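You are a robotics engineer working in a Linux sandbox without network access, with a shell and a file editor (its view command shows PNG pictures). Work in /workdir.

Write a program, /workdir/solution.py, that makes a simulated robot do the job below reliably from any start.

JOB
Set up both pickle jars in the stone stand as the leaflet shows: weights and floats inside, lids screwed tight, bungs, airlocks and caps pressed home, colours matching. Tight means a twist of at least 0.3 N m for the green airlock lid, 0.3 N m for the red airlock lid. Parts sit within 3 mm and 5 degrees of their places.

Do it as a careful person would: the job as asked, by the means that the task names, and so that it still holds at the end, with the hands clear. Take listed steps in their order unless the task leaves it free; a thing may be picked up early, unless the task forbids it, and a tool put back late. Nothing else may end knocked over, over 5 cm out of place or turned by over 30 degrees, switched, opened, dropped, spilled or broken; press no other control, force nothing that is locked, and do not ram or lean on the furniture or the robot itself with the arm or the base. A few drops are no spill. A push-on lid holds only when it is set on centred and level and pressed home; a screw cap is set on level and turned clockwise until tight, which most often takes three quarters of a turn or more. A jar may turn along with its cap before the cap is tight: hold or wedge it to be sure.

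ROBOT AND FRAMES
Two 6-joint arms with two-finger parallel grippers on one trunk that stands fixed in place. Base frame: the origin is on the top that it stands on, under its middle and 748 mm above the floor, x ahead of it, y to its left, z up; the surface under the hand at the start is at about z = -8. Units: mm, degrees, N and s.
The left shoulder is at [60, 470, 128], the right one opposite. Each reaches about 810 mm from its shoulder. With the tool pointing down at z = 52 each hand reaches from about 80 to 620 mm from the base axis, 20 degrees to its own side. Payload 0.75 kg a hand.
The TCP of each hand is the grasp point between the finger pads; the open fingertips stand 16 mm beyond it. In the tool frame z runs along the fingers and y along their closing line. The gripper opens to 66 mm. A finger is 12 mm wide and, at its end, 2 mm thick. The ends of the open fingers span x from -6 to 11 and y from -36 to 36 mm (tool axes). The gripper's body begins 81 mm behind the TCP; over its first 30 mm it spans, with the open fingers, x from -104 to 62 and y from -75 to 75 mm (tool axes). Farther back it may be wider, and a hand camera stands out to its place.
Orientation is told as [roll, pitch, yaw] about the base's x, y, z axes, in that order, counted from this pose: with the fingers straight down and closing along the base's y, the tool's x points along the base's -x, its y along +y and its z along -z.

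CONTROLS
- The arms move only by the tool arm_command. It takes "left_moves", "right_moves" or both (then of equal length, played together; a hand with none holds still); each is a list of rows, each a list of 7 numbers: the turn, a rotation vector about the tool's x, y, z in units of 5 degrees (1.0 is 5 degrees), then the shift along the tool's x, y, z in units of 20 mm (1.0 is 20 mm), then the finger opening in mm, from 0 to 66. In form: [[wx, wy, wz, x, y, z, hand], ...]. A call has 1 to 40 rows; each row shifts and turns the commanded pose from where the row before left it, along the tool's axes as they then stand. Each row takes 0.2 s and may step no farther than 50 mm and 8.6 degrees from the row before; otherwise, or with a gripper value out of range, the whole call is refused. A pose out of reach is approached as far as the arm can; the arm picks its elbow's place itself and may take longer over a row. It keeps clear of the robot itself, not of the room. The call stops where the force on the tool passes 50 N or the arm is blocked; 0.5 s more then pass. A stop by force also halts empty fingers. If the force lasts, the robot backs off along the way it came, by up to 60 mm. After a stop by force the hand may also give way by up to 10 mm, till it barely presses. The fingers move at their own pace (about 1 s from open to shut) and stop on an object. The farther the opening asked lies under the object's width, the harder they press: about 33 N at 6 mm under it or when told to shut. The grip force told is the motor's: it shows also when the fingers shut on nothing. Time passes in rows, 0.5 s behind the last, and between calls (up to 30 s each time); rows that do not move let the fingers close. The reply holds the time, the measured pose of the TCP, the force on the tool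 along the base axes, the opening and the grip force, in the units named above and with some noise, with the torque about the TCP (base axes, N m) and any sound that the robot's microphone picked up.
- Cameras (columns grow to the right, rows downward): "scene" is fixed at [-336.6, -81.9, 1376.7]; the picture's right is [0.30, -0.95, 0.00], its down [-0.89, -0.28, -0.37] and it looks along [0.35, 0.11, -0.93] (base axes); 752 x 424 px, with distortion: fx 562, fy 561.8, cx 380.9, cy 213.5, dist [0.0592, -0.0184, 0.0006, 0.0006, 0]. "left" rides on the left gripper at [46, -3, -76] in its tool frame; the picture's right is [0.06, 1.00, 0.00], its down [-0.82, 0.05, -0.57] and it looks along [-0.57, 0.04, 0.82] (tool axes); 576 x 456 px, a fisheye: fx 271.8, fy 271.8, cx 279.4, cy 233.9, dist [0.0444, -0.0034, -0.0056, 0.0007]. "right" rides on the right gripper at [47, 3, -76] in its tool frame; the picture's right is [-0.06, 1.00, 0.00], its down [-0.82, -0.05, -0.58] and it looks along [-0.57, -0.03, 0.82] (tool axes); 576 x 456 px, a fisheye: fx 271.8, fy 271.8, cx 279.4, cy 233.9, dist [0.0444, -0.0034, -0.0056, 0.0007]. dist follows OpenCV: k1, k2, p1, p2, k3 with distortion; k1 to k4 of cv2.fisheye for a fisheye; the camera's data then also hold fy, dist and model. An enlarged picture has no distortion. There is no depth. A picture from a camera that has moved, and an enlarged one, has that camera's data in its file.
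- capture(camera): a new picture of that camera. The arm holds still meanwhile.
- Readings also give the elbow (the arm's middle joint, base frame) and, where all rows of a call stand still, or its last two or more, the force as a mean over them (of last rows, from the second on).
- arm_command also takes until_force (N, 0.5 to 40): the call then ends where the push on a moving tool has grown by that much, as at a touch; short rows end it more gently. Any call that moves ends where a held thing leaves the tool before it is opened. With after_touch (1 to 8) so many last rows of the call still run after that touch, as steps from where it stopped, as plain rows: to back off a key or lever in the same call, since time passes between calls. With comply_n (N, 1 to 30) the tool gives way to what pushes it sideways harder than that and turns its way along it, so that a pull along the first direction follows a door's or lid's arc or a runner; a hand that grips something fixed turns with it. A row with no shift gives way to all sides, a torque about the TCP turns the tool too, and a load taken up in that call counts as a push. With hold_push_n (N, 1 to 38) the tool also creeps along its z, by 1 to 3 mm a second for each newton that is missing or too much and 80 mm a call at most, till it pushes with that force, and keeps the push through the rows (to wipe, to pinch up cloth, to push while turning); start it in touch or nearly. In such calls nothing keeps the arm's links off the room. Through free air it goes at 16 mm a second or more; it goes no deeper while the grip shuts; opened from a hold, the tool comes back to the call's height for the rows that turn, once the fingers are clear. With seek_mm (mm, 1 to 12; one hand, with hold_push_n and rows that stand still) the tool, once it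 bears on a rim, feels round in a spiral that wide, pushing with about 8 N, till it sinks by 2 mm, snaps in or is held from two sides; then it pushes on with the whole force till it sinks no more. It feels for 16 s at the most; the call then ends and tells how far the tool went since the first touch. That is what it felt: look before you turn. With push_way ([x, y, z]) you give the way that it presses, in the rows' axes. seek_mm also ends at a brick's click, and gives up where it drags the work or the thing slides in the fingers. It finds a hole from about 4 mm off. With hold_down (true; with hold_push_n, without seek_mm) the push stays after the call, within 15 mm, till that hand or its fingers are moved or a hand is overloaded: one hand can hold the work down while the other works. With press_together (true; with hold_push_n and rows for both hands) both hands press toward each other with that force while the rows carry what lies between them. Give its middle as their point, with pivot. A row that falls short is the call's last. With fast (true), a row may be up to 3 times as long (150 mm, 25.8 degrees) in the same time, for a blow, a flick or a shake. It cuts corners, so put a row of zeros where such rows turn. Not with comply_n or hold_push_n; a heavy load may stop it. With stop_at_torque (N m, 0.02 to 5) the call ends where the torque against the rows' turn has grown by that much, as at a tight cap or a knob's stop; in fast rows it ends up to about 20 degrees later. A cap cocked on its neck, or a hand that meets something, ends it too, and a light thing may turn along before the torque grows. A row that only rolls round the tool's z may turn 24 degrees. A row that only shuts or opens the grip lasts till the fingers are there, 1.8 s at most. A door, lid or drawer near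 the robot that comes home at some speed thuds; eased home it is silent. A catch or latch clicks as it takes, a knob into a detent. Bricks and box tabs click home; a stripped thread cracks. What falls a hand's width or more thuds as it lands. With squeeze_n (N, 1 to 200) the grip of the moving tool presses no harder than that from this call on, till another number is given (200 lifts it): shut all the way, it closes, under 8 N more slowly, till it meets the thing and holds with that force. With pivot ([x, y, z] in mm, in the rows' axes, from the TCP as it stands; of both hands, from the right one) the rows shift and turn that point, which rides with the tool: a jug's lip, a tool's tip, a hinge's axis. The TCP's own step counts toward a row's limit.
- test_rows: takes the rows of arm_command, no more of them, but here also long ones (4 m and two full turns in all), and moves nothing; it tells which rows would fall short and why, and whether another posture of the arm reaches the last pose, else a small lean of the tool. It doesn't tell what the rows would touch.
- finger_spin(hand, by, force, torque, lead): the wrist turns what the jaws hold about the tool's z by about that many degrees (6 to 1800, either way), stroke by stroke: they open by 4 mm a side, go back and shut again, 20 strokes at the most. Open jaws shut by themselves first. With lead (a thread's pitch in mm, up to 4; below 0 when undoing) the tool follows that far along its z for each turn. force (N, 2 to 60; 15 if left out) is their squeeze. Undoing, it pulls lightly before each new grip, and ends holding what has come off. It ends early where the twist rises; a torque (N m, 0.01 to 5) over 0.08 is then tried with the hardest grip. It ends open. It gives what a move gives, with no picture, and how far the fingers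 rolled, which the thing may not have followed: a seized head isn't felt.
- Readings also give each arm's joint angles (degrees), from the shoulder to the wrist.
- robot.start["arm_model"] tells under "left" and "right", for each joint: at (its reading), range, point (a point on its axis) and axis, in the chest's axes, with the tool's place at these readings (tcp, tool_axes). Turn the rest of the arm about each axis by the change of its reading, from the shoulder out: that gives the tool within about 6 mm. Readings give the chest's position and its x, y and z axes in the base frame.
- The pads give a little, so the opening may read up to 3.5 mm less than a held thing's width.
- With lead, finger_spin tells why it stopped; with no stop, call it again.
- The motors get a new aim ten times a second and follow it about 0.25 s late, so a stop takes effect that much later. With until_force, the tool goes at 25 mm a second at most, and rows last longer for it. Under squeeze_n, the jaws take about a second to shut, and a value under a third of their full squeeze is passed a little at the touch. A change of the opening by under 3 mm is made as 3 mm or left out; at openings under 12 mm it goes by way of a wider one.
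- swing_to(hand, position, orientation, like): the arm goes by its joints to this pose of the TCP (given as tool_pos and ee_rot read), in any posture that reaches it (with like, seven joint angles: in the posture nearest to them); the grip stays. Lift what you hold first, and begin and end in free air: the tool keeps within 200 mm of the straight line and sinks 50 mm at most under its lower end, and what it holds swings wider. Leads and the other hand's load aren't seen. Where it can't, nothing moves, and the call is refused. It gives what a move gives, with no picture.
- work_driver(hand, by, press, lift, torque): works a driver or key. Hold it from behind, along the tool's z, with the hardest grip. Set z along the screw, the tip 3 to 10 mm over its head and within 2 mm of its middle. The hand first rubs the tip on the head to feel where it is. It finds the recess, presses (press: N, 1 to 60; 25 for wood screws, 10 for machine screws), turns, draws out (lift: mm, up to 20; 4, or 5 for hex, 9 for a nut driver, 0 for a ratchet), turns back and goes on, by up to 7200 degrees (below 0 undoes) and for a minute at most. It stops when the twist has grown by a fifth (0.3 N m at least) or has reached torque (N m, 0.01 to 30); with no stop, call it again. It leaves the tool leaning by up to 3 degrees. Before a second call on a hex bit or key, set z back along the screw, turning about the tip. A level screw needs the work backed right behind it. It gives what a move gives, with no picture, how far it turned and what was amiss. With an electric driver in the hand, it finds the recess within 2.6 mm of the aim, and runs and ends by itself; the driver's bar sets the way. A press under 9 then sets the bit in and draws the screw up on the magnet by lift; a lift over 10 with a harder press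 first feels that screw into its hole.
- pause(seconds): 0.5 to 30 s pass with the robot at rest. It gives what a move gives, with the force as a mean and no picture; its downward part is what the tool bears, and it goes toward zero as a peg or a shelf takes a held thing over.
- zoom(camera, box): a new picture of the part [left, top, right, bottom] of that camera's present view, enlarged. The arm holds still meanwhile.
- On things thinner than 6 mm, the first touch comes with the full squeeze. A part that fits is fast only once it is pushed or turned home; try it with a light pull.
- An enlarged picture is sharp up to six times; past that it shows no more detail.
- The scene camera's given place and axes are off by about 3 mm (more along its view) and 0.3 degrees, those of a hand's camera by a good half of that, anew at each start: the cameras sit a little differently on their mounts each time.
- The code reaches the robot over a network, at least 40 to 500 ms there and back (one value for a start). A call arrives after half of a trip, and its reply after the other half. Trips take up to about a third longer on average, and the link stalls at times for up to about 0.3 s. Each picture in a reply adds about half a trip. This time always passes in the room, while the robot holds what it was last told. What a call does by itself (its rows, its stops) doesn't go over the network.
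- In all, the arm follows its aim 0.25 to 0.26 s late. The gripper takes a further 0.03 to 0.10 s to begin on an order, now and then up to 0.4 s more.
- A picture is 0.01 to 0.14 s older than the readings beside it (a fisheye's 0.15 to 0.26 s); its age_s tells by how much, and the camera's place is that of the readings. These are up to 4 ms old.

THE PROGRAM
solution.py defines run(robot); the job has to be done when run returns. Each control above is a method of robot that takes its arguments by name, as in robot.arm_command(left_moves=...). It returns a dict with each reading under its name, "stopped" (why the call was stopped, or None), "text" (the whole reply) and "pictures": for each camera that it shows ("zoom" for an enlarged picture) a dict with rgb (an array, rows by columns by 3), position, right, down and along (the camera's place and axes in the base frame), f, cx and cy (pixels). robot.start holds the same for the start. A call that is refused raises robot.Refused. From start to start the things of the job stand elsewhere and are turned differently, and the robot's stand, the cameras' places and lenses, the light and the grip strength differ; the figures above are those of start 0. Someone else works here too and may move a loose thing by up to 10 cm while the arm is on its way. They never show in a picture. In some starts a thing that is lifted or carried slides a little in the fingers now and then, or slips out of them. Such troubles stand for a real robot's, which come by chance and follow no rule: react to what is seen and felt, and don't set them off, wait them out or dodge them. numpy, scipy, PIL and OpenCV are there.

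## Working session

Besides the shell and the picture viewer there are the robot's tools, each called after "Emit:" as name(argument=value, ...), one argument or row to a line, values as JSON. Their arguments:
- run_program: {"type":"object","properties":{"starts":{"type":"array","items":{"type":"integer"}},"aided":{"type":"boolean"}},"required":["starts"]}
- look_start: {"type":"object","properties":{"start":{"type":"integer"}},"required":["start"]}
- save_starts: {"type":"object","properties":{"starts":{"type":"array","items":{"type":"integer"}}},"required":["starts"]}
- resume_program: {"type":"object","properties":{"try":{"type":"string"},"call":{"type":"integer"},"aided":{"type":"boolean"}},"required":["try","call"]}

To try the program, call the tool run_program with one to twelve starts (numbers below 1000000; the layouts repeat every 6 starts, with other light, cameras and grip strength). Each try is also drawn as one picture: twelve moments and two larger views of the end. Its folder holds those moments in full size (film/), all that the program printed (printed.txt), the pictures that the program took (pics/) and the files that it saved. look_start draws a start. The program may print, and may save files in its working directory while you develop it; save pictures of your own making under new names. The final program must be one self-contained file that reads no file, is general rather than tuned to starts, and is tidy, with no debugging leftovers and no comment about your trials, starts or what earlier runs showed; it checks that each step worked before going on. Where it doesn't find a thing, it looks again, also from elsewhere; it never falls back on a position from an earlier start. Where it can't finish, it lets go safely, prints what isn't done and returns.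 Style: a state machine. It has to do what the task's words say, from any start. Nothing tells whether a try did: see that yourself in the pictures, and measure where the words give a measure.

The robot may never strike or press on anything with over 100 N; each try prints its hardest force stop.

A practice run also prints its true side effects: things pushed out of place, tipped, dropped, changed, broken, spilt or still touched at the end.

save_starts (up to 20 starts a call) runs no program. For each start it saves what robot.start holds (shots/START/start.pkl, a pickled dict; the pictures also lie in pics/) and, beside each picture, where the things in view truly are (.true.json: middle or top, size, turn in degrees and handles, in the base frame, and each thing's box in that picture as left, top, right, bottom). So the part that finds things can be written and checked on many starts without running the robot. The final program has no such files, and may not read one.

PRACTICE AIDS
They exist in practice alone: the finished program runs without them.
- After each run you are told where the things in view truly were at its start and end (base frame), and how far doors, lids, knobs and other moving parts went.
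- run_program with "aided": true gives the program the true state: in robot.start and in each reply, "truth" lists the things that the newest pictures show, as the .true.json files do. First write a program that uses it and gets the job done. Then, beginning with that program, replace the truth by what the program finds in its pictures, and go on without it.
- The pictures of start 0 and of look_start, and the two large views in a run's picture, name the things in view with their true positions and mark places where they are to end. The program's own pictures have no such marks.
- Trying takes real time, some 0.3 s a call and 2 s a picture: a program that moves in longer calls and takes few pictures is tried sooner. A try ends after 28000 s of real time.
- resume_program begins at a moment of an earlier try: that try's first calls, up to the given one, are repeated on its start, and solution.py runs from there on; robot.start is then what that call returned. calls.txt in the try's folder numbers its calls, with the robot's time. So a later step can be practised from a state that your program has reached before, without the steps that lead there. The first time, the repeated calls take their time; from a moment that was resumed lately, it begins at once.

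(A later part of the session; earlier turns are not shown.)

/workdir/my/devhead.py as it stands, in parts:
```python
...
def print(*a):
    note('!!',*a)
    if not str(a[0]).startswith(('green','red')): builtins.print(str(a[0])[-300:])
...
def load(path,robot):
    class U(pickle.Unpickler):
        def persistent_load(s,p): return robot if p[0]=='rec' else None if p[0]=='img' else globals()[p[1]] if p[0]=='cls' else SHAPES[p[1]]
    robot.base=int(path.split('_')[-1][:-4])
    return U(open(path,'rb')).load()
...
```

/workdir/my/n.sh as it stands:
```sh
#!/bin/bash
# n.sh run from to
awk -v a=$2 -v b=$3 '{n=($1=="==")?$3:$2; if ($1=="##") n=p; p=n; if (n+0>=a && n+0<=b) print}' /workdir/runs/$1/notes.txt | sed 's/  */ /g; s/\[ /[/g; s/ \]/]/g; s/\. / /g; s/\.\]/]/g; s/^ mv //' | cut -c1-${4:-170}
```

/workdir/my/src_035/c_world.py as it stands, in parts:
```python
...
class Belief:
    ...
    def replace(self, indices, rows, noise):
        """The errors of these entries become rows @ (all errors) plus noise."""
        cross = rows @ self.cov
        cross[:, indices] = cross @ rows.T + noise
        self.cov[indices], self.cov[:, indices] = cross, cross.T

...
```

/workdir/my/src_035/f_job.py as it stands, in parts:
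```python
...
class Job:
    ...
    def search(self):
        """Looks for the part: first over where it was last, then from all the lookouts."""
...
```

```bash
cd /workdir && cat > my/tw2.py <<'EOF'
# per step of tighten: hand yaw, force, twist, true lid/jar/stand turn
import sys,re,pickle,numpy as np
run,col=sys.argv[1:3]
L=pickle.load(open(f'runs/{run}/log.pkl','rb')); st=None
for l in open(f'runs/{run}/notes.txt'):
    p=l.split()
    if l.startswith('=='): st,c=p[3],p[4]
    elif p[:1]==['mv'] and st=='tighten' and c==col:
        n=int(p[1]); r=L[n-1][2]; T={t['name']:t for t in r.get('truth') or []}
        g=lambda k:next((t for nme,t in T.items() if nme.endswith(k) and (col in nme or k=='stand')),None)
        s=' '.join(f"{k} {g(k)['turn'] if g(k) else '-'}" for k in('lid','jar','stand'))
        print(n,re.sub(r'\s+',' ',re.search(r'(sock.*|yaw.*) op \S+',l)[0]).replace('. ',' '),s,g('stand')['centre'][:2] if g('stand') else '')
EOF
python3 my/tw2.py 037_start92 green; python3 my/tw2.py 037_start83 green
```

```text
Traceback (most recent call last):
  File "/workdir/my/tw2.py", line 11, in <module>
    s=' '.join(f"{k} {g(k)['turn'] if g(k) else '-'}" for k in('lid','jar','stand'))
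  File "/workdir/my/tw2.py", line 11, in <genexpr>
    s=' '.join(f"{k} {g(k)['turn'] if g(k) else '-'}" for k in('lid','jar','stand'))
                      ~~~~^^^^^^^^
KeyError: 'turn'
Traceback (most recent call last):
  File "/workdir/my/tw2.py", line 11, in <module>
    s=' '.join(f"{k} {g(k)['turn'] if g(k) else '-'}" for k in('lid','jar','stand'))
  File "/workdir/my/tw2.py", line 11, in <genexpr>
    s=' '.join(f"{k} {g(k)['turn'] if g(k) else '-'}" for k in('lid','jar','stand'))
                      ~~~~^^^^^^^^
KeyError: 'turn'
```

```bash
cd /workdir && grep -n "def tru" -A8 my/devhead.py; python3 -c "
import pickle;L=pickle.load(open('runs/037_start92/log.pkl','rb'));print(L[250][2]['truth'][0]);print([t['name'] for t in L[250][2]['truth']])"; my/n.sh 037_start92 238 262 150
```

```text
52:def tru(robot,t):
53-    u=robot.truth.get(tname(t))
54-    return np.full(5,np.nan) if u is None else np.array([*u['centre'],u.get('yaw',0),u.get('tilt',0)],float)
55-def draw(w,v,things,name):
56-    im=np.clip(v.rgb[:,:,::-1],0,255).astype(np.uint8).copy()
57-    for t in things:
58-        if not t.known: continue
59-        f=Fit(v,t.shape,w.in_camera(v,t,w.belief.x),np.eye(6),w.screens(v,t))
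60-        for u in v.project(carry(f.pose,f.points)): cv2.circle(im,tuple(u.round().astype(int)),1,(255,0,255) if t.holder is None else (255,255,0),-1)
{'name': 'jar stand', 'centre': [164.0, 13.0, 10.0], 'size': [196.0, 92.0, 34.0], 'yaw': -69.0, 'tilt': 0, 'foot_top_z': [-7.0, 27.0]}
['jar stand', 'green tomato jar', 'pickle weight', 'airlock float', 'red pepper jar', 'pickle weight', 'airlock float', 'green airlock lid', 'green bung', 'green airlock', 'green airlock cap', 'red airlock lid', 'red bung', 'red airlock', 'red airlock cap', 'pepper board']
238 l 14 sock [0 -0.6 119.6] tilt 0.2 yaw -20 F [0 4 1] T 0.05 op 57.0 [145 61 135 16 0] 
== call 238 tighten green lid t 377.2
239 l 3 sock [0.3 -0.4 119.4] tilt 0.1 yaw -30 F [1 -0 11] T 0.08 op 57.0 [145 61 135 6 0] 
240 l 3 sock [0.2 -0.3 119.3] tilt 0.2 yaw -39 F [-0 0 12] T 0.05 op 57.0 [145 62 135 -3 0] 
241 l 3 sock [0.1 -0.2 119.2] tilt 0.2 yaw -49 F [2 -2 10] T 0.16 op 57.0 [145 62 135 -13 0] 
242 l 1 sock [0.1 -0.1 119.2] tilt 0.2 yaw -53 F [2 -6 15] T 0.24 op 57.0 [145 62 135 -16 0] 
243 l 1 sock [0.1 -0.1 119] tilt 0.3 yaw -54 F [1 -11 20] T 0.26 op 57.0 [145 62 135 -18 0] 
244 l 1 sock [0.1 -0.3 118.9] tilt 0.3 yaw -56 F [1 -8 16] T 0.25 op 57.0 [145 62 135 -19 0] 
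245 l 1 sock [0 -0.3 118.9] tilt 0.2 yaw -57 F [2 -5 19] T 0.32 op 57.0 [145 62 135 -21 0] 
246 l 1 sock [-0.1 -0.2 118.9] tilt 0.2 yaw -58 F [1 -5 19] T 0.26 op 57.0 [145 62 135 -22 0] 
247 l 1 sock [-0 -0.2 118.8] tilt 0.3 yaw -60 F [2 -9 24] T 0.33 op 57.0 [145 62 135 -23 0] 
248 l 1 sock [0 -0.2 118.8] tilt 0.2 yaw -61 F [2 -12 24] T 0.37 op 57.0 [145 62 135 -25 0] 
249 l 1 sock [0.1 -0.4 118.4] tilt 0.3 yaw -63 F [2 -10 25] T 0.35 op 57.0 [145 61 134 -26 0] 
250 l 1 sock [-0.1 -0.4 118.2] tilt 0.3 yaw -64 F [1 -10 22] T 0.34 op 57.0 [145 61 134 -27 0] 
251 l 1 sock [-0.2 -0.3 118.1] tilt 0.3 yaw -66 F [1 -8 22] T 0.37 op 57.0 [145 61 134 -29 0] 
252 l 1 sock [-0.1 -0.3 118.1] tilt 0.3 yaw -67 F [0 -6 22] T 0.39 op 57.0 [145 61 134 -30 0] 
253 l 1 sock [-0.2 -0.4 117.7] tilt 0.2 yaw -69 F [-1 -3 22] T 0.36 op 57.0 [145 61 134 -31 0] 
254 l 1 sock [-0.3 0.4 116.4] tilt 0.2 yaw -70 F [2 -9 23] T 0.30 op 57.0 [145 61 134 -31 0] 
255 l 1 sock [-0.8 1.2 115.3] tilt 0.2 yaw -72 F [1 -11 23] T 0.20 op 56.6 [145 62 135 -31 0] 
256 l 1 sock [-0.7 1.6 114.4] tilt 0.4 yaw -74 F [1 -7 22] T 0.27 op 56.2 [145 62 134 -31 0] 
257 l 1 sock [-0.8 1.5 113.6] tilt 0.5 yaw -75 F [0 -6 22] T 0.35 op 56.2 [145 61 134 -31 0] 
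258 l 1 sock [-0.8 1.5 113.3] tilt 0.6 yaw -76 F [-0 -5 20] T 0.40 op 56.2 [145 61 134 -31 0] 
259 l 1 sock [-0.6 1.8 113] tilt 0.6 yaw -78 F [0 -4 19] T 0.35 op 56.2 [145 61 134 -33 0] 
260 l 1 sock [-0.7 1.8 112.4] tilt 0.7 yaw -79 F [1 -10 23] T 0.39 op 56.2 [145 61 134 -34 0] 
261 l 1 sock [-0.6 1.8 112.4] tilt 0.6 yaw -81 F [2 -10 22] T 0.37 op 56.2 [145 61 134 -35 0] 
262 l 1 sock [-0.6 1.8 112.3] tilt 0.6 yaw -81 F [-1 3 4] T 0.16 op 56.2 [145 61 134 -35 0] 
== call 262 release green lid t 406.8
```

```bash
cd /workdir && cat > my/tw3.py <<'EOF'
# true turn of the lid on its jar, from set-on to release; last twists; stand turn
import sys,re,pickle,numpy as np
for run in sys.argv[1:]:
    L=pickle.load(open(f'{run}/log.pkl','rb')); S=[(int(l.split()[2]),*l.split()[3:6]) for l in open(run+'/notes.txt') if l.startswith('==')]
    out=[]
    for col in('green','red'):
        a=[n for n,s,c,k in S if (s,c,k)==('screw',col,'lid')]; b=[n for n,s,c,k in S if (s,c,k)==('release',col,'lid')]
        if not a or not b: continue
        rel=[];sy=[];tw=[]
        for n in range(a[0]-1,b[-1]):
            r=L[n][2]; T={t['name']:t for t in r.get('truth') or []}
            g=lambda k:next((t['yaw'] for nme,t in T.items() if nme.endswith(k) and (col in nme or k=='stand')),None)
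            if None in(g('lid'),g('jar')): continue
            rel.append(g('jar')-g('lid')); sy.append(g('stand')); tw.append(r.get(('left' if col=='green' else 'right')+'_ft_torque',[0,0,0])[2])
        rel=np.cumsum((np.diff(rel)+60)%360-60); sy=[v for v in sy if v is not None]
        out.append(f"{col[0]} {rel[-1]:.0f} [{' '.join(f'{v*100:.0f}' for v in tw[-4:-1])}] st{sy[-1]-sy[0] if sy else 0:+.0f}")
    print(run[5:8],run[-2:],' | '.join(out))
EOF
python3 my/tw3.py runs/033_start* runs/034_start* runs/035_start* runs/037_start*
```

```text
033 55 g 541 [27 24 24] st+0 | r 540 [27 24 45] st+0
033 57 g 540 [29 27 39] st+0 | r 540 [35 43 48] st+0
033 59 g 562 [31 33 30] st+0 | r 539 [26 23 32] st+0
033 60 g 540 [33 38 39] st+0 | r 539 [35 40 42] st+0
033 61 g 539 [44 47 43] st+0 | r 540 [50 50 50] st+0
033 62 g 541 [40 44 53] st+0 | r 540 [42 23 35] st+0
033 63 g 540 [31 34 42] st+0 | r 540 [32 37 35] st+0
033 64 g 540 [46 47 52] st-1 | r 540 [45 46 52] st-1
033 65 g 540 [42 37 53] st-1 | r 540 [35 33 36] st+0
033 66 g 542 [50 51 49] st+0 | r 531 [33 38 40] st+0
033 67 g 539 [37 42 52] st+0 | r 540 [40 39 54] st-1
033 68 g 540 [42 38 45] st+0 | r 547 [32 32 38] st+0
034 69 g 540 [33 31 27] st+0 | r 540 [37 37 39] st+0
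034 70 g 535 [45 43 40] st-1 | r 541 [48 48 49] st+0
034 71 g 541 [42 37 40] st+0 | r 540 [29 25 35] st+0
034 72 g 538 [65 64 60] st+0 | r 539 [61 66 64] st+0
034 73 g 540 [38 36 41] st-2 | r 539 [31 29 35] st+0
034 74 g 540 [43 38 38] st+0 | r 540 [28 29 33] st+0
034 75 g 539 [28 33 36] st+0 | r 546 [40 35 49] st+0
034 76 g 537 [42 45 42] st-1 | r 540 [46 49 58] st+0
034 77 g 539 [59 60 66] st+0 | r 540 [61 57 59] st+0
034 78 g 539 [38 35 38] st+0 | r 541 [30 33 33] st+0
034 79 g 540 [25 28 33] st+0 | r 540 [30 31 25] st+0
034 80 g 540 [35 37 38] st+0 | r 540 [34 30 34] st+0
035 59 g 540 [28 30 42] st-1 | r 540 [24 27 25] st+0
035 71 g 540 [40 41 51] st+0 | r 539 [32 39 28] st+0
035 73 g 540 [27 29 27] st+0 | r 539 [30 27 37] st+0
035 76 g 540 [47 58 66] st-1 | r 539 [45 42 56] st+0
035 77 g 536 [47 55 57] st+0 | r 539 [56 58 59] st+0
035 79 g 540 [30 31 32] st+0 | r 539 [29 29 40] st+0
037 83 g 540 [47 43 49] st-8 | r 547 [33 31 38] st-2
037 87 g 540 [45 44 44] st+0 | r 540 [50 47 51] st+0
037 92 g 540 [40 35 39] st+0 | r 541 [19 30 42] st+0
```

```bash
cd /workdir && cat runs/036_start87/pics/703_zoom.json | head -c 600; echo; cat > my/grp.py <<'EOF'
# montage of the last picture taken for a given step (counted from the end) in each run
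import sys,glob,json,cv2,numpy as np,itertools
out,idx=sys.argv[1],[int(v) for v in sys.argv[2].split(',')]; tiles=[]
for run in sys.argv[3:]:
    P=[]
    for f in sorted(glob.glob(run+'/pics/*.json')):
        if 'true' in f or 'scene' in f: continue
        j=json.load(open(f)); side=j.get('of') or j.get('camera') or f.split('_')[-1][:-5]
        if side=='zoom': side='left' if np.array(j['along'])[1]>0 else 'right'
        P.append((side,f[:-5]+'.png'))
    G=[list(g) for _,g in itertools.groupby(P,lambda p:p[0])]
    print(run[-2:],len(G),end='; ')
    for i in idx:
        im=cv2.resize(cv2.imread(G[i][-1][1]),(200,200),interpolation=cv2.INTER_AREA)
        cv2.putText(im,run[-2:],(4,18),0,0.6,(0,0,0),2); tiles.append(im)
cv2.imwrite(out,np.vstack([np.hstack(tiles[k:k+6]) for k in range(0,len(tiles),6)]))
EOF
python3 my/grp.py my/floats036.png -4,-3 runs/036_start*; python3 my/grp.py my/weights036.png -12,-11 runs/036_start*
```

```text
{"position": [219.2, -118.0, 351.3], "right": [-0.9888, 0.139, 0.0557], "down": [0.146, 0.8123, 0.5648], "along": [0.0333, 0.5666, -0.8233], "f": 1038.5, "cx": 282.8, "cy": 652.2, "age_s": 0.221}
81 25; 82 21; 83 22; 84 23; 85 21; 86 23; 87 23; 88 23; 89 23; 90 23; 91 21; 92 23; 81 25; 82 21; 83 22; 84 23; 85 21; 86 23; 87 23; 88 23; 89 23; 90 23; 91 21; 92 23; 
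```

```bash
cd /workdir && sed -i "s/side='left' if np.array(j\['along'\])\[1\]>0 else 'right'/side='left' if j['position'][1]>[8,-9,13,-15,-22,-1][int(run[-2:])%6] else 'right'/" my/grp.py && python3 my/grp.py my/floats036.png -4,-3 runs/036_start*; echo; python3 my/grp.py my/weights036.png -12,-11 runs/036_start*
```

```text
81 18; 82 18; 83 18; 84 20; 85 18; 86 18; 87 18; 88 18; 89 18; 90 20; 91 18; 92 18; 
81 18; 82 18; 83 18; 84 20; 85 18; 86 18; 87 18; 88 18; 89 18; 90 20; 91 18; 92 18; 
```

View /workdir/my/floats036.png

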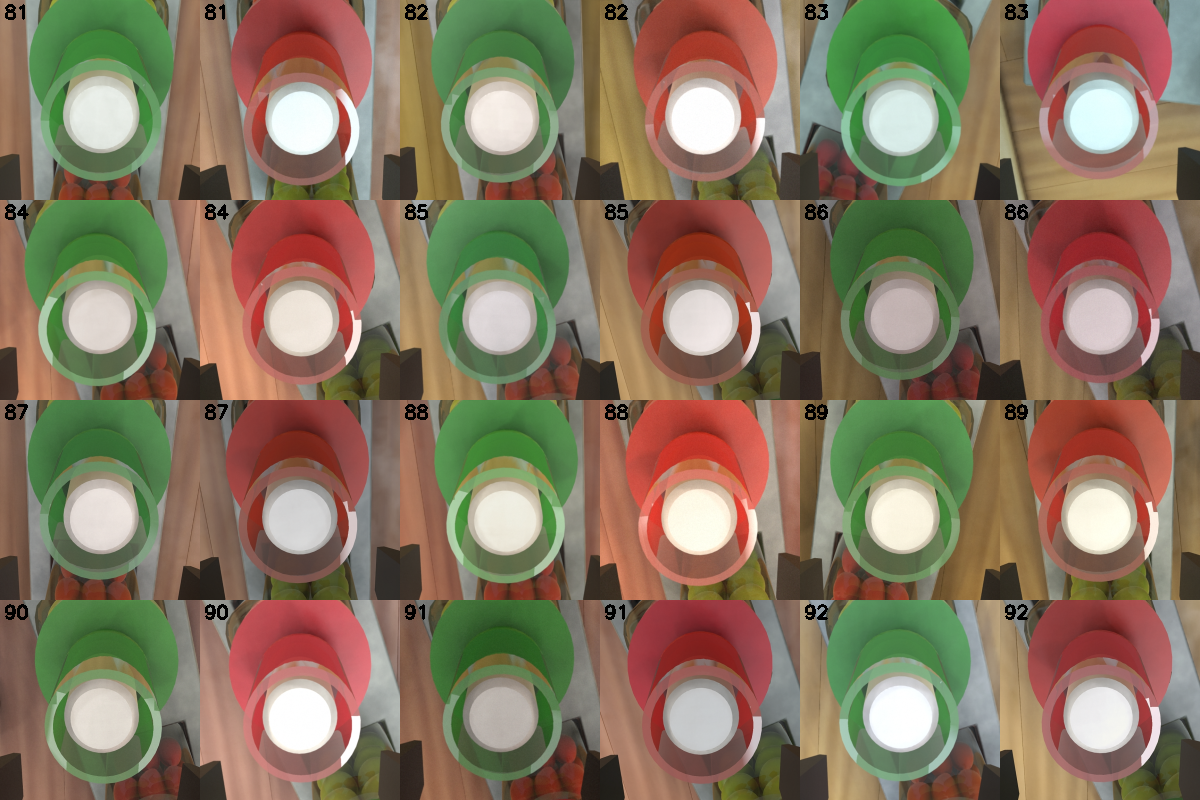

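View /workdir/my/weights036.png

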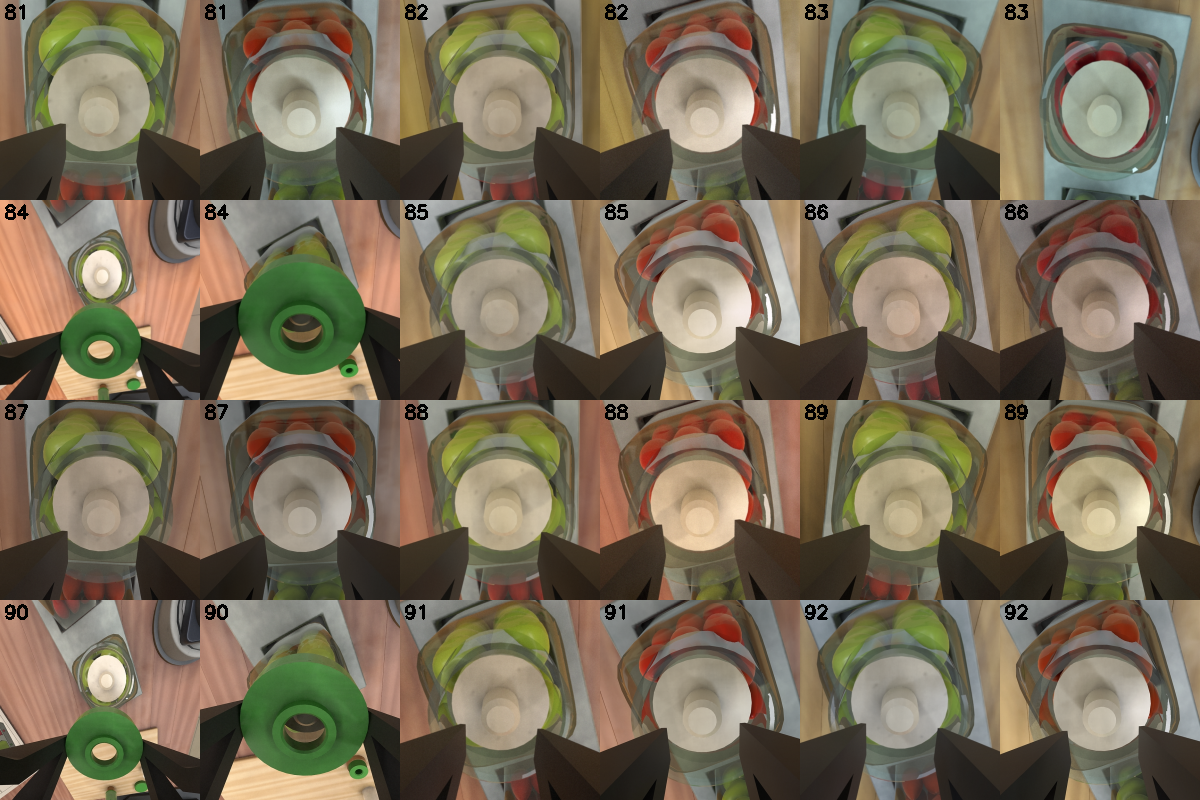

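```bash
cd /workdir && md5sum solution.py my/final_036.py runs/036_start81/solution.py
```

```text
5cba41d233d2de74ab77d0b1d11afaa4  solution.py
5cba41d233d2de74ab77d0b1d11afaa4  my/final_036.py
5cba41d233d2de74ab77d0b1d11afaa4  runs/036_start81/solution.py
```

Emit:
run_program(
  starts=[93,94,95,96,97,98,99,100,101,102,103,104],
  aided=false,
)

```text
start 93: the program ran to its end; ended at 980 s after 582 calls; force stops 0; side effects: none; picture: runs/038_start93/film.png
truly, at the start (base frame, mm): jar stand middle [223.0, -15.0, 11.0], turned -93.0 degrees; green tomato jar middle [262.0, 217.0, 70.0], turned -86.0 degrees; pickle weight middle [259.0, 327.0, 17.0], turned -86.0 degrees; airlock float middle [69.0, 261.0, 21.0], turned -86.0 degrees; red pepper jar middle [215.0, -189.0, 70.0], turned -88.0 degrees; pickle weight middle [224.0, -299.0, 17.0], turned -88.0 degrees; airlock float middle [27.0, -255.0, 21.0], turned -88.0 degrees; green airlock lid middle [168.0, 210.0, 15.0], turned -86.0 degrees; green bung middle [88.0, 199.0, 15.0], turned -86.0 degrees; green airlock middle [169.0, 325.0, 43.0], turned -86.0 degrees; green airlock cap middle [79.0, 325.0, 10.0], turned -86.0 degrees; red airlock lid middle [120.0, -193.0, 15.0], turned -88.0 degrees; red bung middle [40.0, -191.0, 15.0], turned -88.0 degrees; red airlock middle [135.0, -307.0, 43.0], turned -88.0 degrees; red airlock cap middle [45.0, -317.0, 10.0], turned -88.0 degrees; pickling leaflet middle [438.0, -36.0, 127.0], turned -101.0 degrees
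truly, at the end (base frame, mm): jar stand middle [223.0, -15.0, 11.0], turned -93.0 degrees; green tomato jar middle [225.0, 37.0, 72.0], turned -95.0 degrees; red pepper jar middle [219.0, -67.0, 72.0], turned -94.0 degrees; pickle weight middle [219.0, -66.0, 121.0], turned -99.0 degrees; green airlock lid middle [225.0, 37.0, 136.0], turned -25.0 degrees; green bung middle [225.0, 37.0, 149.0], turned -91.0 degrees; green airlock middle [225.0, 37.0, 177.0], turned -89.0 degrees; green airlock cap middle [225.0, 37.0, 211.0], turned -88.0 degrees; red airlock lid middle [219.0, -67.0, 136.0], turned 62.0 degrees; red bung middle [219.0, -67.0, 149.0], turned -94.0 degrees; red airlock middle [219.0, -67.0, 177.0], turned -90.0 degrees; red airlock cap middle [219.0, -67.0, 211.0], turned -90.0 degrees; tomato board middle [169.0, 265.0, 9.0], turned -86.0 degrees; pepper board middle [127.0, -248.0, 9.0], turned -88.0 degrees; checked towel middle [304.0, -599.0, 16.0], its own corners [[277.0, -590.0, -5.0], [401.0, -549.0, -5.0], [406.0, -639.0, -5.0], [156.0, -691.0, -5.0]], 23% lying open; pickling leaflet middle [438.0, -36.0, 127.0], turned -101.0 degrees
red weight: it is not where it was
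green lid: tight at 0.55 N m
red lid: tight at 0.60 N m
Both jars are set up.

start 94: the program ran to its end; ended at 1045 s after 526 calls; force stops 0; side effects: none; picture: runs/038_start94/film.png
truly, at the start (base frame, mm): jar stand middle [168.0, -22.0, 13.0], turned -82.0 degrees; green tomato jar middle [194.0, 178.0, 72.0], turned -85.0 degrees; pickle weight middle [190.0, 288.0, 19.0], turned -85.0 degrees; airlock float middle [0.0, 220.0, 23.0], turned -85.0 degrees; red pepper jar middle [192.0, -202.0, 72.0], turned -92.0 degrees; pickle weight middle [193.0, -312.0, 19.0], turned -92.0 degrees; airlock float middle [0.0, -254.0, 23.0], turned -92.0 degrees; green airlock lid middle [99.0, 170.0, 17.0], turned -85.0 degrees; green bung middle [20.0, 158.0, 16.0], turned -85.0 degrees; green airlock middle [100.0, 285.0, 44.0], turned -85.0 degrees; green airlock cap middle [9.0, 284.0, 12.0], turned -85.0 degrees; red airlock lid middle [97.0, -199.0, 17.0], turned -92.0 degrees; red bung middle [17.0, -191.0, 16.0], turned -92.0 degrees; red airlock middle [103.0, -314.0, 44.0], turned -92.0 degrees; red airlock cap middle [13.0, -317.0, 12.0], turned -92.0 degrees; pickling leaflet middle [381.0, -1.0, 129.0], turned -91.0 degrees
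truly, at the end (base frame, mm): jar stand middle [168.0, -22.0, 13.0], turned -83.0 degrees; green tomato jar middle [162.0, 30.0, 74.0], turned -82.0 degrees; pickle weight middle [162.0, 31.0, 123.0], turned -127.0 degrees; red pepper jar middle [175.0, -73.0, 74.0], turned -85.0 degrees; pickle weight middle [176.0, -73.0, 123.0], turned -60.0 degrees; green airlock lid middle [162.0, 30.0, 137.0], turned -36.0 degrees; green bung middle [162.0, 30.0, 151.0], turned -92.0 degrees; green airlock middle [162.0, 30.0, 179.0], turned -85.0 degrees; green airlock cap middle [162.0, 30.0, 213.0], turned -81.0 degrees; red airlock lid middle [175.0, -73.0, 137.0], turned 67.0 degrees; red bung middle [175.0, -73.0, 151.0], turned -92.0 degrees; red airlock middle [175.0, -73.0, 179.0], turned -96.0 degrees; red airlock cap middle [175.0, -73.0, 213.0], turned -95.0 degrees; pepper board middle [100.0, -254.0, 11.0], turned -92.0 degrees; tomato board middle [100.0, 225.0, 11.0], turned -85.0 degrees; checked towel middle [325.0, -611.0, 18.0], its own corners [[297.0, -605.0, -3.0], [416.0, -550.0, -3.0], [431.0, -639.0, -3.0], [188.0, -719.0, -3.0]], 23% lying open
green lid: tight at 0.59 N m
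red lid: tight at 0.46 N m
Both jars are set up.

start 95: the program ran to its end; ended at 965 s after 554 calls; force stops 0; side effects: none; picture: runs/038_start95/film.png
truly, at the start (base frame, mm): jar stand middle [130.0, -1.0, 11.0], turned -101.0 degrees; green tomato jar middle [228.0, 190.0, 70.0], turned -89.0 degrees; pickle weight middle [231.0, 300.0, 17.0], turned -89.0 degrees; airlock float middle [37.0, 245.0, 21.0], turned -89.0 degrees; red pepper jar middle [210.0, -191.0, 70.0], turned -100.0 degrees; pickle weight middle [197.0, -300.0, 17.0], turned -100.0 degrees; airlock float middle [13.0, -216.0, 21.0], turned -100.0 degrees; green airlock lid middle [133.0, 188.0, 15.0], turned -89.0 degrees; green bung middle [53.0, 182.0, 15.0], turned -89.0 degrees; green airlock middle [141.0, 304.0, 43.0], turned -89.0 degrees; green airlock cap middle [51.0, 308.0, 10.0], turned -89.0 degrees; red airlock lid middle [116.0, -175.0, 15.0], turned -100.0 degrees; red bung middle [38.0, -157.0, 15.0], turned -100.0 degrees; red airlock middle [107.0, -290.0, 43.0], turned -100.0 degrees; red airlock cap middle [17.0, -281.0, 10.0], turned -100.0 degrees; pickling leaflet middle [432.0, -45.0, 127.0], turned -94.0 degrees
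truly, at the end (base frame, mm): jar stand middle [130.0, -1.0, 11.0], turned -101.0 degrees; green tomato jar middle [140.0, 50.0, 72.0], turned -103.0 degrees; pickle weight middle [140.0, 49.0, 121.0], turned -128.0 degrees; red pepper jar middle [120.0, -52.0, 72.0], turned -103.0 degrees; pickle weight middle [118.0, -53.0, 121.0], turned -128.0 degrees; airlock float middle [119.0, -52.0, 191.0], turned -104.0 degrees; green airlock lid middle [140.0, 50.0, 135.0], turned 177.0 degrees; green bung middle [140.0, 50.0, 149.0], turned -113.0 degrees; green airlock middle [140.0, 50.0, 177.0], turned -91.0 degrees; green airlock cap middle [140.0, 50.0, 211.0], turned -93.0 degrees; red airlock lid middle [120.0, -52.0, 135.0], turned -109.0 degrees; red bung middle [120.0, -52.0, 149.0], turned 124.0 degrees; red airlock middle [120.0, -52.0, 177.0], turned -102.0 degrees; red airlock cap middle [120.0, -52.0, 211.0], turned -105.0 degrees; tomato board middle [136.0, 244.0, 9.0], turned -89.0 degrees; pepper board middle [112.0, -231.0, 9.0], turned -99.0 degrees
red weight: it is not where it was
green lid: tight at 0.57 N m
red lid: tight at 0.45 N m
Both jars are set up.

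start 96: the program ran to its end; ended at 842 s after 530 calls; force stops 0; side effects: none; picture: runs/038_start96/film.png
truly, at the start (base frame, mm): jar stand middle [149.0, 8.0, 9.0], turned -71.0 degrees; green tomato jar middle [254.0, 225.0, 68.0], turned -84.0 degrees; pickle weight middle [248.0, 335.0, 15.0], turned -84.0 degrees; airlock float middle [59.0, 264.0, 19.0], turned -84.0 degrees; red pepper jar middle [267.0, -188.0, 68.0], turned -94.0 degrees; pickle weight middle [264.0, -298.0, 15.0], turned -94.0 degrees; airlock float middle [74.0, -232.0, 19.0], turned -94.0 degrees; green airlock lid middle [159.0, 216.0, 13.0], turned -84.0 degrees; green bung middle [80.0, 203.0, 13.0], turned -84.0 degrees; green airlock middle [158.0, 331.0, 41.0], turned -84.0 degrees; green airlock cap middle [68.0, 328.0, 8.0], turned -84.0 degrees; red airlock lid middle [173.0, -181.0, 13.0], turned -94.0 degrees; red bung middle [93.0, -170.0, 13.0], turned -94.0 degrees; red airlock middle [174.0, -296.0, 41.0], turned -94.0 degrees; red airlock cap middle [84.0, -296.0, 8.0], turned -94.0 degrees; pickling leaflet middle [452.0, 32.0, 125.0], turned -86.0 degrees
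truly, at the end (base frame, mm): jar stand middle [149.0, 8.0, 9.0], turned -71.0 degrees; green tomato jar middle [133.0, 57.0, 70.0], turned -72.0 degrees; pickle weight middle [133.0, 56.0, 119.0], turned -126.0 degrees; red pepper jar middle [166.0, -42.0, 70.0], turned -71.0 degrees; pickle weight middle [166.0, -43.0, 119.0], turned -57.0 degrees; airlock float middle [165.0, -43.0, 189.0], turned -94.0 degrees; green airlock lid middle [133.0, 57.0, 134.0], turned -155.0 degrees; green bung middle [133.0, 57.0, 147.0], turned -90.0 degrees; green airlock middle [133.0, 57.0, 176.0], turned -85.0 degrees; green airlock cap middle [133.0, 57.0, 209.0], turned -87.0 degrees; red airlock lid middle [166.0, -42.0, 134.0], turned -144.0 degrees; red bung middle [166.0, -42.0, 147.0], turned -75.0 degrees; red airlock middle [166.0, -42.0, 176.0], turned -95.0 degrees; red airlock cap middle [166.0, -42.0, 209.0], turned -95.0 degrees; tomato board middle [159.0, 272.0, 7.0], turned -84.0 degrees; pepper board middle [173.0, -237.0, 7.0], turned -94.0 degrees
green lid: tight at 0.58 N m
red lid: tight at 0.53 N m
Both jars are set up.

start 97: the program ran to its end; ended at 778 s after 526 calls; force stops 0; side effects: none; picture: runs/038_start97/film.png
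truly, at the start (base frame, mm): jar stand middle [158.0, -9.0, 13.0], turned -68.0 degrees; green tomato jar middle [217.0, 181.0, 72.0], turned -87.0 degrees; pickle weight middle [215.0, 291.0, 19.0], turned -87.0 degrees; airlock float middle [24.0, 228.0, 23.0], turned -87.0 degrees; red pepper jar middle [281.0, -193.0, 72.0], turned -86.0 degrees; pickle weight middle [293.0, -302.0, 19.0], turned -86.0 degrees; airlock float middle [95.0, -263.0, 23.0], turned -86.0 degrees; green airlock lid middle [122.0, 175.0, 17.0], turned -87.0 degrees; green bung middle [42.0, 166.0, 16.0], turned -87.0 degrees; green airlock middle [125.0, 291.0, 44.0], turned -87.0 degrees; green airlock cap middle [35.0, 291.0, 12.0], turned -87.0 degrees; red airlock lid middle [186.0, -199.0, 17.0], turned -86.0 degrees; red bung middle [106.0, -199.0, 16.0], turned -86.0 degrees; red airlock middle [203.0, -313.0, 44.0], turned -86.0 degrees; red airlock cap middle [114.0, -325.0, 12.0], turned -86.0 degrees; pickling leaflet middle [430.0, -45.0, 128.0], turned -84.0 degrees
truly, at the end (base frame, mm): jar stand middle [158.0, -9.0, 13.0], turned -68.0 degrees; green tomato jar middle [139.0, 39.0, 74.0], turned -70.0 degrees; pickle weight middle [138.0, 39.0, 123.0], turned -124.0 degrees; red pepper jar middle [177.0, -58.0, 74.0], turned -70.0 degrees; pickle weight middle [177.0, -58.0, 123.0], turned -145.0 degrees; green airlock lid middle [139.0, 39.0, 137.0], turned 172.0 degrees; green bung middle [139.0, 39.0, 151.0], turned -64.0 degrees; green airlock middle [139.0, 39.0, 179.0], turned -85.0 degrees; green airlock cap middle [139.0, 39.0, 213.0], turned -87.0 degrees; red airlock lid middle [177.0, -58.0, 137.0], turned -148.0 degrees; red bung middle [177.0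, -58.0, 151.0], turned -76.0 degrees; red airlock middle [177.0, -58.0, 179.0], turned -86.0 degrees; red airlock cap middle [177.0, -58.0, 213.0], turned -86.0 degrees; pepper board middle [194.0, -254.0, 11.0], turned -86.0 degrees; tomato board middle [124.0, 231.0, 11.0], turned -87.0 degrees; pickling leaflet middle [430.0, -45.0, 128.0], turned -84.0 degrees
green lid: tight at 0.46 N m
red lid: tight at 0.48 N m
Both jars are set up.

start 98: the program ran to its end; ended at 994 s after 580 calls; force stops 0; side effects: none; picture: runs/038_start98/film.png
truly, at the start (base frame, mm): jar stand middle [164.0, 13.0, 10.0], turned -69.0 degrees; green tomato jar middle [236.0, 210.0, 69.0], turned -91.0 degrees; pickle weight middle [243.0, 320.0, 16.0], turned -91.0 degrees; airlock float middle [47.0, 270.0, 20.0], turned -91.0 degrees; red pepper jar middle [211.0, -168.0, 69.0], turned -94.0 degrees; pickle weight middle [208.0, -278.0, 16.0], turned -94.0 degrees; airlock float middle [17.0, -211.0, 20.0], turned -94.0 degrees; green airlock lid middle [141.0, 211.0, 14.0], turned -91.0 degrees; green bung middle [61.0, 207.0, 14.0], turned -91.0 degrees; green airlock middle [153.0, 326.0, 42.0], turned -91.0 degrees; green airlock cap middle [63.0, 333.0, 9.0], turned -91.0 degrees; red airlock lid middle [117.0, -160.0, 14.0], turned -94.0 degrees; red bung middle [37.0, -149.0, 14.0], turned -94.0 degrees; red airlock middle [118.0, -276.0, 42.0], turned -94.0 degrees; red airlock cap middle [27.0, -275.0, 9.0], turned -94.0 degrees; pickling leaflet middle [412.0, 0.0, 126.0], turned -99.0 degrees
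truly, at the end (base frame, mm): jar stand middle [164.0, 13.0, 10.0], turned -69.0 degrees; green tomato jar middle [146.0, 62.0, 71.0], turned -69.0 degrees; pickle weight middle [145.0, 60.0, 120.0], turned -134.0 degrees; red pepper jar middle [183.0, -37.0, 71.0], turned -69.0 degrees; pickle weight middle [184.0, -35.0, 120.0], turned -55.0 degrees; airlock float middle [182.0, -37.0, 190.0], turned -99.0 degrees; green airlock lid middle [146.0, 62.0, 134.0], turned -33.0 degrees; green bung middle [146.0, 62.0, 148.0], turned -123.0 degrees; green airlock middle [146.0, 62.0, 176.0], turned -91.0 degrees; green airlock cap middle [146.0, 62.0, 210.0], turned -100.0 degrees; red airlock lid middle [183.0, -37.0, 134.0], turned 64.0 degrees; red bung middle [183.0, -37.0, 148.0], turned -98.0 degrees; red airlock middle [183.0, -37.0, 176.0], turned -98.0 degrees; red airlock cap middle [183.0, -37.0, 210.0], turned -94.0 degrees; tomato board middle [147.0, 266.0, 8.0], turned -91.0 degrees; pepper board middle [117.0, -215.0, 8.0], turned -94.0 degrees
green lid: tight at 0.47 N m
red lid: tight at 0.43 N m
Both jars are set up.

start 99: the program ran to its end; ended at 883 s after 568 calls; force stops 0; side effects: none; picture: runs/038_start99/film.png
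truly, at the start (base frame, mm): jar stand middle [223.0, -15.0, 11.0], turned -93.0 degrees; green tomato jar middle [262.0, 217.0, 70.0], turned -86.0 degrees; pickle weight middle [259.0, 327.0, 17.0], turned -86.0 degrees; airlock float middle [69.0, 261.0, 21.0], turned -86.0 degrees; red pepper jar middle [215.0, -189.0, 70.0], turned -88.0 degrees; pickle weight middle [224.0, -299.0, 17.0], turned -88.0 degrees; airlock float middle [28.0, -255.0, 21.0], turned -88.0 degrees; green airlock lid middle [168.0, 210.0, 15.0], turned -86.0 degrees; green bung middle [88.0, 199.0, 15.0], turned -86.0 degrees; green airlock middle [169.0, 325.0, 43.0], turned -86.0 degrees; green airlock cap middle [79.0, 325.0, 10.0], turned -86.0 degrees; red airlock lid middle [120.0, -193.0, 15.0], turned -88.0 degrees; red bung middle [40.0, -191.0, 15.0], turned -88.0 degrees; red airlock middle [135.0, -307.0, 43.0], turned -88.0 degrees; red airlock cap middle [45.0, -317.0, 10.0], turned -88.0 degrees; pickling leaflet middle [438.0, -36.0, 127.0], turned -101.0 degrees
truly, at the end (base frame, mm): jar stand middle [217.0, -13.0, 11.0], turned -106.0 degrees; green tomato jar middle [231.0, 37.0, 72.0], turned -107.0 degrees; red pepper jar middle [202.0, -64.0, 72.0], turned -106.0 degrees; pickle weight middle [200.0, -64.0, 121.0], turned -161.0 degrees; green airlock lid middle [231.0, 37.0, 136.0], turned -37.0 degrees; green bung middle [231.0, 37.0, 149.0], turned -88.0 degrees; green airlock middle [231.0, 37.0, 177.0], turned -82.0 degrees; green airlock cap middle [231.0, 37.0, 211.0], turned -83.0 degrees; red airlock lid middle [202.0, -64.0, 136.0], turned 61.0 degrees; red bung middle [202.0, -64.0, 149.0], turned -93.0 degrees; red airlock middle [202.0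, -64.0, 177.0], turned -81.0 degrees; red airlock cap middle [202.0, -64.0, 211.0], turned -84.0 degrees; tomato board middle [168.0, 266.0, 9.0], turned -86.0 degrees; pepper board middle [127.0, -248.0, 9.0], turned -88.0 degrees; checked towel middle [305.0, -599.0, 16.0], its own corners [[277.0, -590.0, -5.0], [402.0, -549.0, -5.0], [407.0, -639.0, -5.0], [156.0, -691.0, -5.0]], 23% lying open; pickling leaflet middle [438.0, -36.0, 127.0], turned -101.0 degrees
green lid: tight at 0.41 N m
red lid: tight at 0.42 N m
green cap: it is not where it was
Both jars are set up.

start 100: the program ran to its end; ended at 1040 s after 578 calls; force stops 0; side effects: none; picture: runs/038_start100/film.png
truly, at the start (base frame, mm): jar stand middle [168.0, -22.0, 13.0], turned -82.0 degrees; green tomato jar middle [194.0, 178.0, 72.0], turned -85.0 degrees; pickle weight middle [190.0, 288.0, 19.0], turned -85.0 degrees; airlock float middle [0.0, 220.0, 23.0], turned -85.0 degrees; red pepper jar middle [191.0, -202.0, 72.0], turned -92.0 degrees; pickle weight middle [193.0, -312.0, 19.0], turned -92.0 degrees; airlock float middle [0.0, -254.0, 23.0], turned -92.0 degrees; green airlock lid middle [99.0, 170.0, 17.0], turned -85.0 degrees; green bung middle [20.0, 158.0, 16.0], turned -85.0 degrees; green airlock middle [100.0, 285.0, 44.0], turned -85.0 degrees; green airlock cap middle [10.0, 284.0, 12.0], turned -85.0 degrees; red airlock lid middle [97.0, -199.0, 17.0], turned -92.0 degrees; red bung middle [17.0, -191.0, 16.0], turned -92.0 degrees; red airlock middle [103.0, -314.0, 44.0], turned -92.0 degrees; red airlock cap middle [13.0, -317.0, 12.0], turned -92.0 degrees; pickling leaflet middle [381.0, -1.0, 129.0], turned -91.0 degrees
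truly, at the end (base frame, mm): jar stand middle [168.0, -21.0, 13.0], turned -83.0 degrees; green tomato jar middle [162.0, 30.0, 74.0], turned -85.0 degrees; pickle weight middle [162.0, 29.0, 123.0], turned -129.0 degrees; red pepper jar middle [175.0, -73.0, 74.0], turned -85.0 degrees; pickle weight middle [175.0, -73.0, 123.0], turned -61.0 degrees; green airlock lid middle [162.0, 30.0, 137.0], turned -37.0 degrees; green bung middle [162.0, 30.0, 151.0], turned -84.0 degrees; green airlock middle [162.0, 30.0, 179.0], turned -85.0 degrees; green airlock cap middle [162.0, 30.0, 213.0], turned -89.0 degrees; red airlock lid middle [175.0, -73.0, 137.0], turned 86.0 degrees; red bung middle [175.0, -73.0, 151.0], turned -91.0 degrees; red airlock middle [175.0, -73.0, 179.0], turned -102.0 degrees; red airlock cap middle [175.0, -73.0, 213.0], turned -103.0 degrees; pepper board middle [100.0, -254.0, 11.0], turned -92.0 degrees; tomato board middle [100.0, 225.0, 11.0], turned -85.0 degrees; checked towel middle [325.0, -611.0, 18.0], its own corners [[297.0, -605.0, -3.0], [416.0, -550.0, -3.0], [431.0, -639.0, -3.0], [188.0, -719.0, -3.0]], 23% lying open
green lid: tight at 0.51 N m
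red lid: tight at 0.58 N m
Both jars are set up.

start 101: the program ran to its end; ended at 901 s after 551 calls; force stops 0; side effects: none; picture: runs/038_start101/film.png
truly, at the start (base frame, mm): jar stand middle [130.0, -1.0, 11.0], turned -101.0 degrees; green tomato jar middle [228.0, 190.0, 70.0], turned -89.0 degrees; pickle weight middle [231.0, 300.0, 17.0], turned -89.0 degrees; airlock float middle [37.0, 245.0, 21.0], turned -89.0 degrees; red pepper jar middle [210.0, -191.0, 70.0], turned -100.0 degrees; pickle weight middle [197.0, -300.0, 17.0], turned -100.0 degrees; airlock float middle [13.0, -216.0, 21.0], turned -100.0 degrees; green airlock lid middle [133.0, 188.0, 15.0], turned -89.0 degrees; green bung middle [53.0, 182.0, 15.0], turned -89.0 degrees; green airlock middle [141.0, 304.0, 43.0], turned -89.0 degrees; green airlock cap middle [51.0, 308.0, 10.0], turned -89.0 degrees; red airlock lid middle [116.0, -175.0, 15.0], turned -100.0 degrees; red bung middle [38.0, -157.0, 15.0], turned -100.0 degrees; red airlock middle [107.0, -290.0, 43.0], turned -100.0 degrees; red airlock cap middle [17.0, -281.0, 10.0], turned -100.0 degrees; pickling leaflet middle [432.0, -45.0, 127.0], turned -94.0 degrees
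truly, at the end (base frame, mm): jar stand middle [130.0, -2.0, 11.0], turned -101.0 degrees; green tomato jar middle [140.0, 49.0, 72.0], turned -102.0 degrees; pickle weight middle [140.0, 49.0, 121.0], turned -77.0 degrees; red pepper jar middle [121.0, -53.0, 72.0], turned -102.0 degrees; pickle weight middle [121.0, -53.0, 121.0], turned -147.0 degrees; airlock float middle [121.0, -54.0, 191.0], turned -102.0 degrees; green airlock lid middle [140.0, 49.0, 135.0], turned -31.0 degrees; green bung middle [140.0, 49.0, 149.0], turned -129.0 degrees; green airlock middle [140.0, 49.0, 177.0], turned -91.0 degrees; green airlock cap middle [140.0, 49.0, 211.0], turned -92.0 degrees; red airlock lid middle [121.0, -53.0, 135.0], turned -111.0 degrees; red bung middle [121.0, -53.0, 149.0], turned 124.0 degrees; red airlock middle [121.0, -53.0, 177.0], turned -101.0 degrees; red airlock cap middle [121.0, -53.0, 211.0], turned -100.0 degrees; tomato board middle [137.0, 244.0, 9.0], turned -89.0 degrees; pepper board middle [112.0, -231.0, 9.0], turned -99.0 degrees
green weight: it is not where it was
green lid: tight at 0.46 N m
red lid: tight at 0.39 N m
Both jars are set up.

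start 102: the program ran to its end; ended at 828 s after 519 calls; force stops 0; side effects: none; picture: runs/038_start102/film.png
truly, at the start (base frame, mm): jar stand middle [149.0, 8.0, 9.0], turned -71.0 degrees; green tomato jar middle [254.0, 225.0, 68.0], turned -84.0 degrees; pickle weight middle [248.0, 335.0, 15.0], turned -84.0 degrees; airlock float middle [59.0, 264.0, 19.0], turned -84.0 degrees; red pepper jar middle [267.0, -188.0, 68.0], turned -94.0 degrees; pickle weight middle [264.0, -298.0, 15.0], turned -94.0 degrees; airlock float middle [74.0, -232.0, 19.0], turned -94.0 degrees; green airlock lid middle [159.0, 216.0, 13.0], turned -84.0 degrees; green bung middle [80.0, 203.0, 13.0], turned -84.0 degrees; green airlock middle [158.0, 331.0, 41.0], turned -84.0 degrees; green airlock cap middle [68.0, 329.0, 8.0], turned -84.0 degrees; red airlock lid middle [173.0, -181.0, 13.0], turned -94.0 degrees; red bung middle [93.0, -170.0, 13.0], turned -94.0 degrees; red airlock middle [174.0, -296.0, 41.0], turned -94.0 degrees; red airlock cap middle [84.0, -296.0, 8.0], turned -94.0 degrees; pickling leaflet middle [452.0, 32.0, 125.0], turned -86.0 degrees
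truly, at the end (base frame, mm): jar stand middle [149.0, 8.0, 9.0], turned -71.0 degrees; green tomato jar middle [132.0, 57.0, 70.0], turned -73.0 degrees; pickle weight middle [131.0, 58.0, 119.0], turned -127.0 degrees; red pepper jar middle [166.0, -42.0, 70.0], turned -72.0 degrees; pickle weight middle [166.0, -40.0, 119.0], turned -58.0 degrees; green airlock lid middle [132.0, 57.0, 134.0], turned -147.0 degrees; green bung middle [132.0, 57.0, 147.0], turned -91.0 degrees; green airlock middle [132.0, 57.0, 176.0], turned -86.0 degrees; green airlock cap middle [132.0, 57.0, 209.0], turned -85.0 degrees; red airlock lid middle [166.0, -42.0, 134.0], turned 36.0 degrees; red bung middle [166.0, -42.0, 147.0], turned -74.0 degrees; red airlock middle [166.0, -42.0, 176.0], turned -96.0 degrees; red airlock cap middle [166.0, -42.0, 209.0], turned -98.0 degrees; tomato board middle [159.0, 271.0, 7.0], turned -84.0 degrees; pepper board middle [173.0, -237.0, 7.0], turned -94.0 degrees; checked towel middle [348.0, -580.0, 15.0], its own corners [[319.0, -572.0, -7.0], [441.0, -523.0, -7.0], [452.0, -613.0, -7.0], [206.0, -682.0, -6.0]], 23% lying open
green lid: tight at 0.79 N m
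red lid: tight at 0.81 N m
Both jars are set up.

start 103: the program ran to its end; ended at 976 s after 582 calls; force stops 0; side effects: none; picture: runs/038_start103/film.png
truly, at the start (base frame, mm): jar stand middle [158.0, -9.0, 13.0], turned -68.0 degrees; green tomato jar middle [217.0, 181.0, 72.0], turned -87.0 degrees; pickle weight middle [215.0, 291.0, 19.0], turned -87.0 degrees; airlock float middle [24.0, 228.0, 23.0], turned -87.0 degrees; red pepper jar middle [281.0, -193.0, 72.0], turned -86.0 degrees; pickle weight middle [293.0, -302.0, 19.0], turned -86.0 degrees; airlock float middle [95.0, -263.0, 23.0], turned -86.0 degrees; green airlock lid middle [122.0, 175.0, 17.0], turned -87.0 degrees; green bung middle [42.0, 166.0, 16.0], turned -87.0 degrees; green airlock middle [125.0, 291.0, 44.0], turned -87.0 degrees; green airlock cap middle [35.0, 291.0, 12.0], turned -87.0 degrees; red airlock lid middle [186.0, -199.0, 17.0], turned -86.0 degrees; red airlock middle [203.0, -313.0, 44.0], turned -86.0 degrees; red airlock cap middle [114.0, -325.0, 12.0], turned -86.0 degrees; pickling leaflet middle [430.0, -45.0, 128.0], turned -84.0 degrees; pepper board middle [194.0, -254.0, 11.0], turned -86.0 degrees
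truly, at the end (base frame, mm): jar stand middle [158.0, -9.0, 13.0], turned -68.0 degrees; green tomato jar middle [139.0, 39.0, 74.0], turned -69.0 degrees; pickle weight middle [139.0, 38.0, 123.0], turned -124.0 degrees; red pepper jar middle [177.0, -58.0, 74.0], turned -69.0 degrees; pickle weight middle [177.0, -58.0, 123.0], turned -23.0 degrees; airlock float middle [177.0, -57.0, 193.0], turned -83.0 degrees; green airlock lid middle [139.0, 39.0, 137.0], turned 172.0 degrees; green bung middle [139.0, 39.0, 151.0], turned -52.0 degrees; green airlock middle [139.0, 39.0, 179.0], turned -84.0 degrees; green airlock cap middle [139.0, 39.0, 213.0], turned -85.0 degrees; red airlock lid middle [177.0, -58.0, 137.0], turned -146.0 degrees; red bung middle [177.0, -58.0, 151.0], turned -52.0 degrees; red airlock middle [177.0, -58.0, 179.0], turned -86.0 degrees; red airlock cap middle [177.0, -58.0, 213.0], turned -84.0 degrees; pepper board middle [195.0, -254.0, 11.0], turned -86.0 degrees; tomato board middle [124.0, 231.0, 11.0], turned -87.0 degrees
red weight: it is not where it was
green lid: tight at 0.46 N m
red lid: tight at 0.57 N m
Both jars are set up.

start 104: the program ran to its end; ended at 877 s after 587 calls; force stops 0; side effects: none; picture: runs/038_start104/film.png
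truly, at the start (base frame, mm): jar stand middle [164.0, 13.0, 10.0], turned -69.0 degrees; green tomato jar middle [236.0, 210.0, 69.0], turned -91.0 degrees; pickle weight middle [242.0, 320.0, 16.0], turned -91.0 degrees; airlock float middle [47.0, 270.0, 20.0], turned -91.0 degrees; red pepper jar middle [211.0, -168.0, 69.0], turned -94.0 degrees; pickle weight middle [208.0, -278.0, 16.0], turned -94.0 degrees; airlock float middle [17.0, -211.0, 20.0], turned -94.0 degrees; green airlock lid middle [141.0, 211.0, 14.0], turned -91.0 degrees; green bung middle [61.0, 207.0, 14.0], turned -91.0 degrees; green airlock middle [153.0, 326.0, 42.0], turned -91.0 degrees; green airlock cap middle [63.0, 333.0, 9.0], turned -91.0 degrees; red airlock lid middle [117.0, -160.0, 14.0], turned -94.0 degrees; red bung middle [37.0, -149.0, 14.0], turned -94.0 degrees; red airlock middle [118.0, -276.0, 42.0], turned -94.0 degrees; red airlock cap middle [28.0, -275.0, 9.0], turned -94.0 degrees; pickling leaflet middle [412.0, 0.0, 126.0], turned -99.0 degrees
truly, at the end (base frame, mm): jar stand middle [164.0, 13.0, 10.0], turned -69.0 degrees; green tomato jar middle [146.0, 62.0, 71.0], turned -70.0 degrees; pickle weight middle [146.0, 62.0, 120.0], turned -135.0 degrees; red pepper jar middle [183.0, -36.0, 71.0], turned -71.0 degrees; pickle weight middle [184.0, -36.0, 120.0], turned -56.0 degrees; airlock float middle [184.0, -35.0, 190.0], turned -94.0 degrees; green airlock lid middle [146.0, 62.0, 134.0], turned 176.0 degrees; green bung middle [146.0, 62.0, 148.0], turned -112.0 degrees; green airlock middle [146.0, 62.0, 176.0], turned -90.0 degrees; green airlock cap middle [146.0, 62.0, 210.0], turned -99.0 degrees; red airlock lid middle [183.0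, -36.0, 134.0], turned 45.0 degrees; red bung middle [183.0, -36.0, 148.0], turned -103.0 degrees; red airlock middle [183.0, -36.0, 176.0], turned -93.0 degrees; red airlock cap middle [183.0, -36.0, 210.0], turned -93.0 degrees; tomato board middle [147.0, 267.0, 8.0], turned -91.0 degrees; pepper board middle [117.0, -216.0, 8.0], turned -94.0 degrees
green jar: it did not go in
green lid: tight at 0.69 N m
red lid: tight at 0.82 N m
green float: it is not where it was
Both jars are set up.
```

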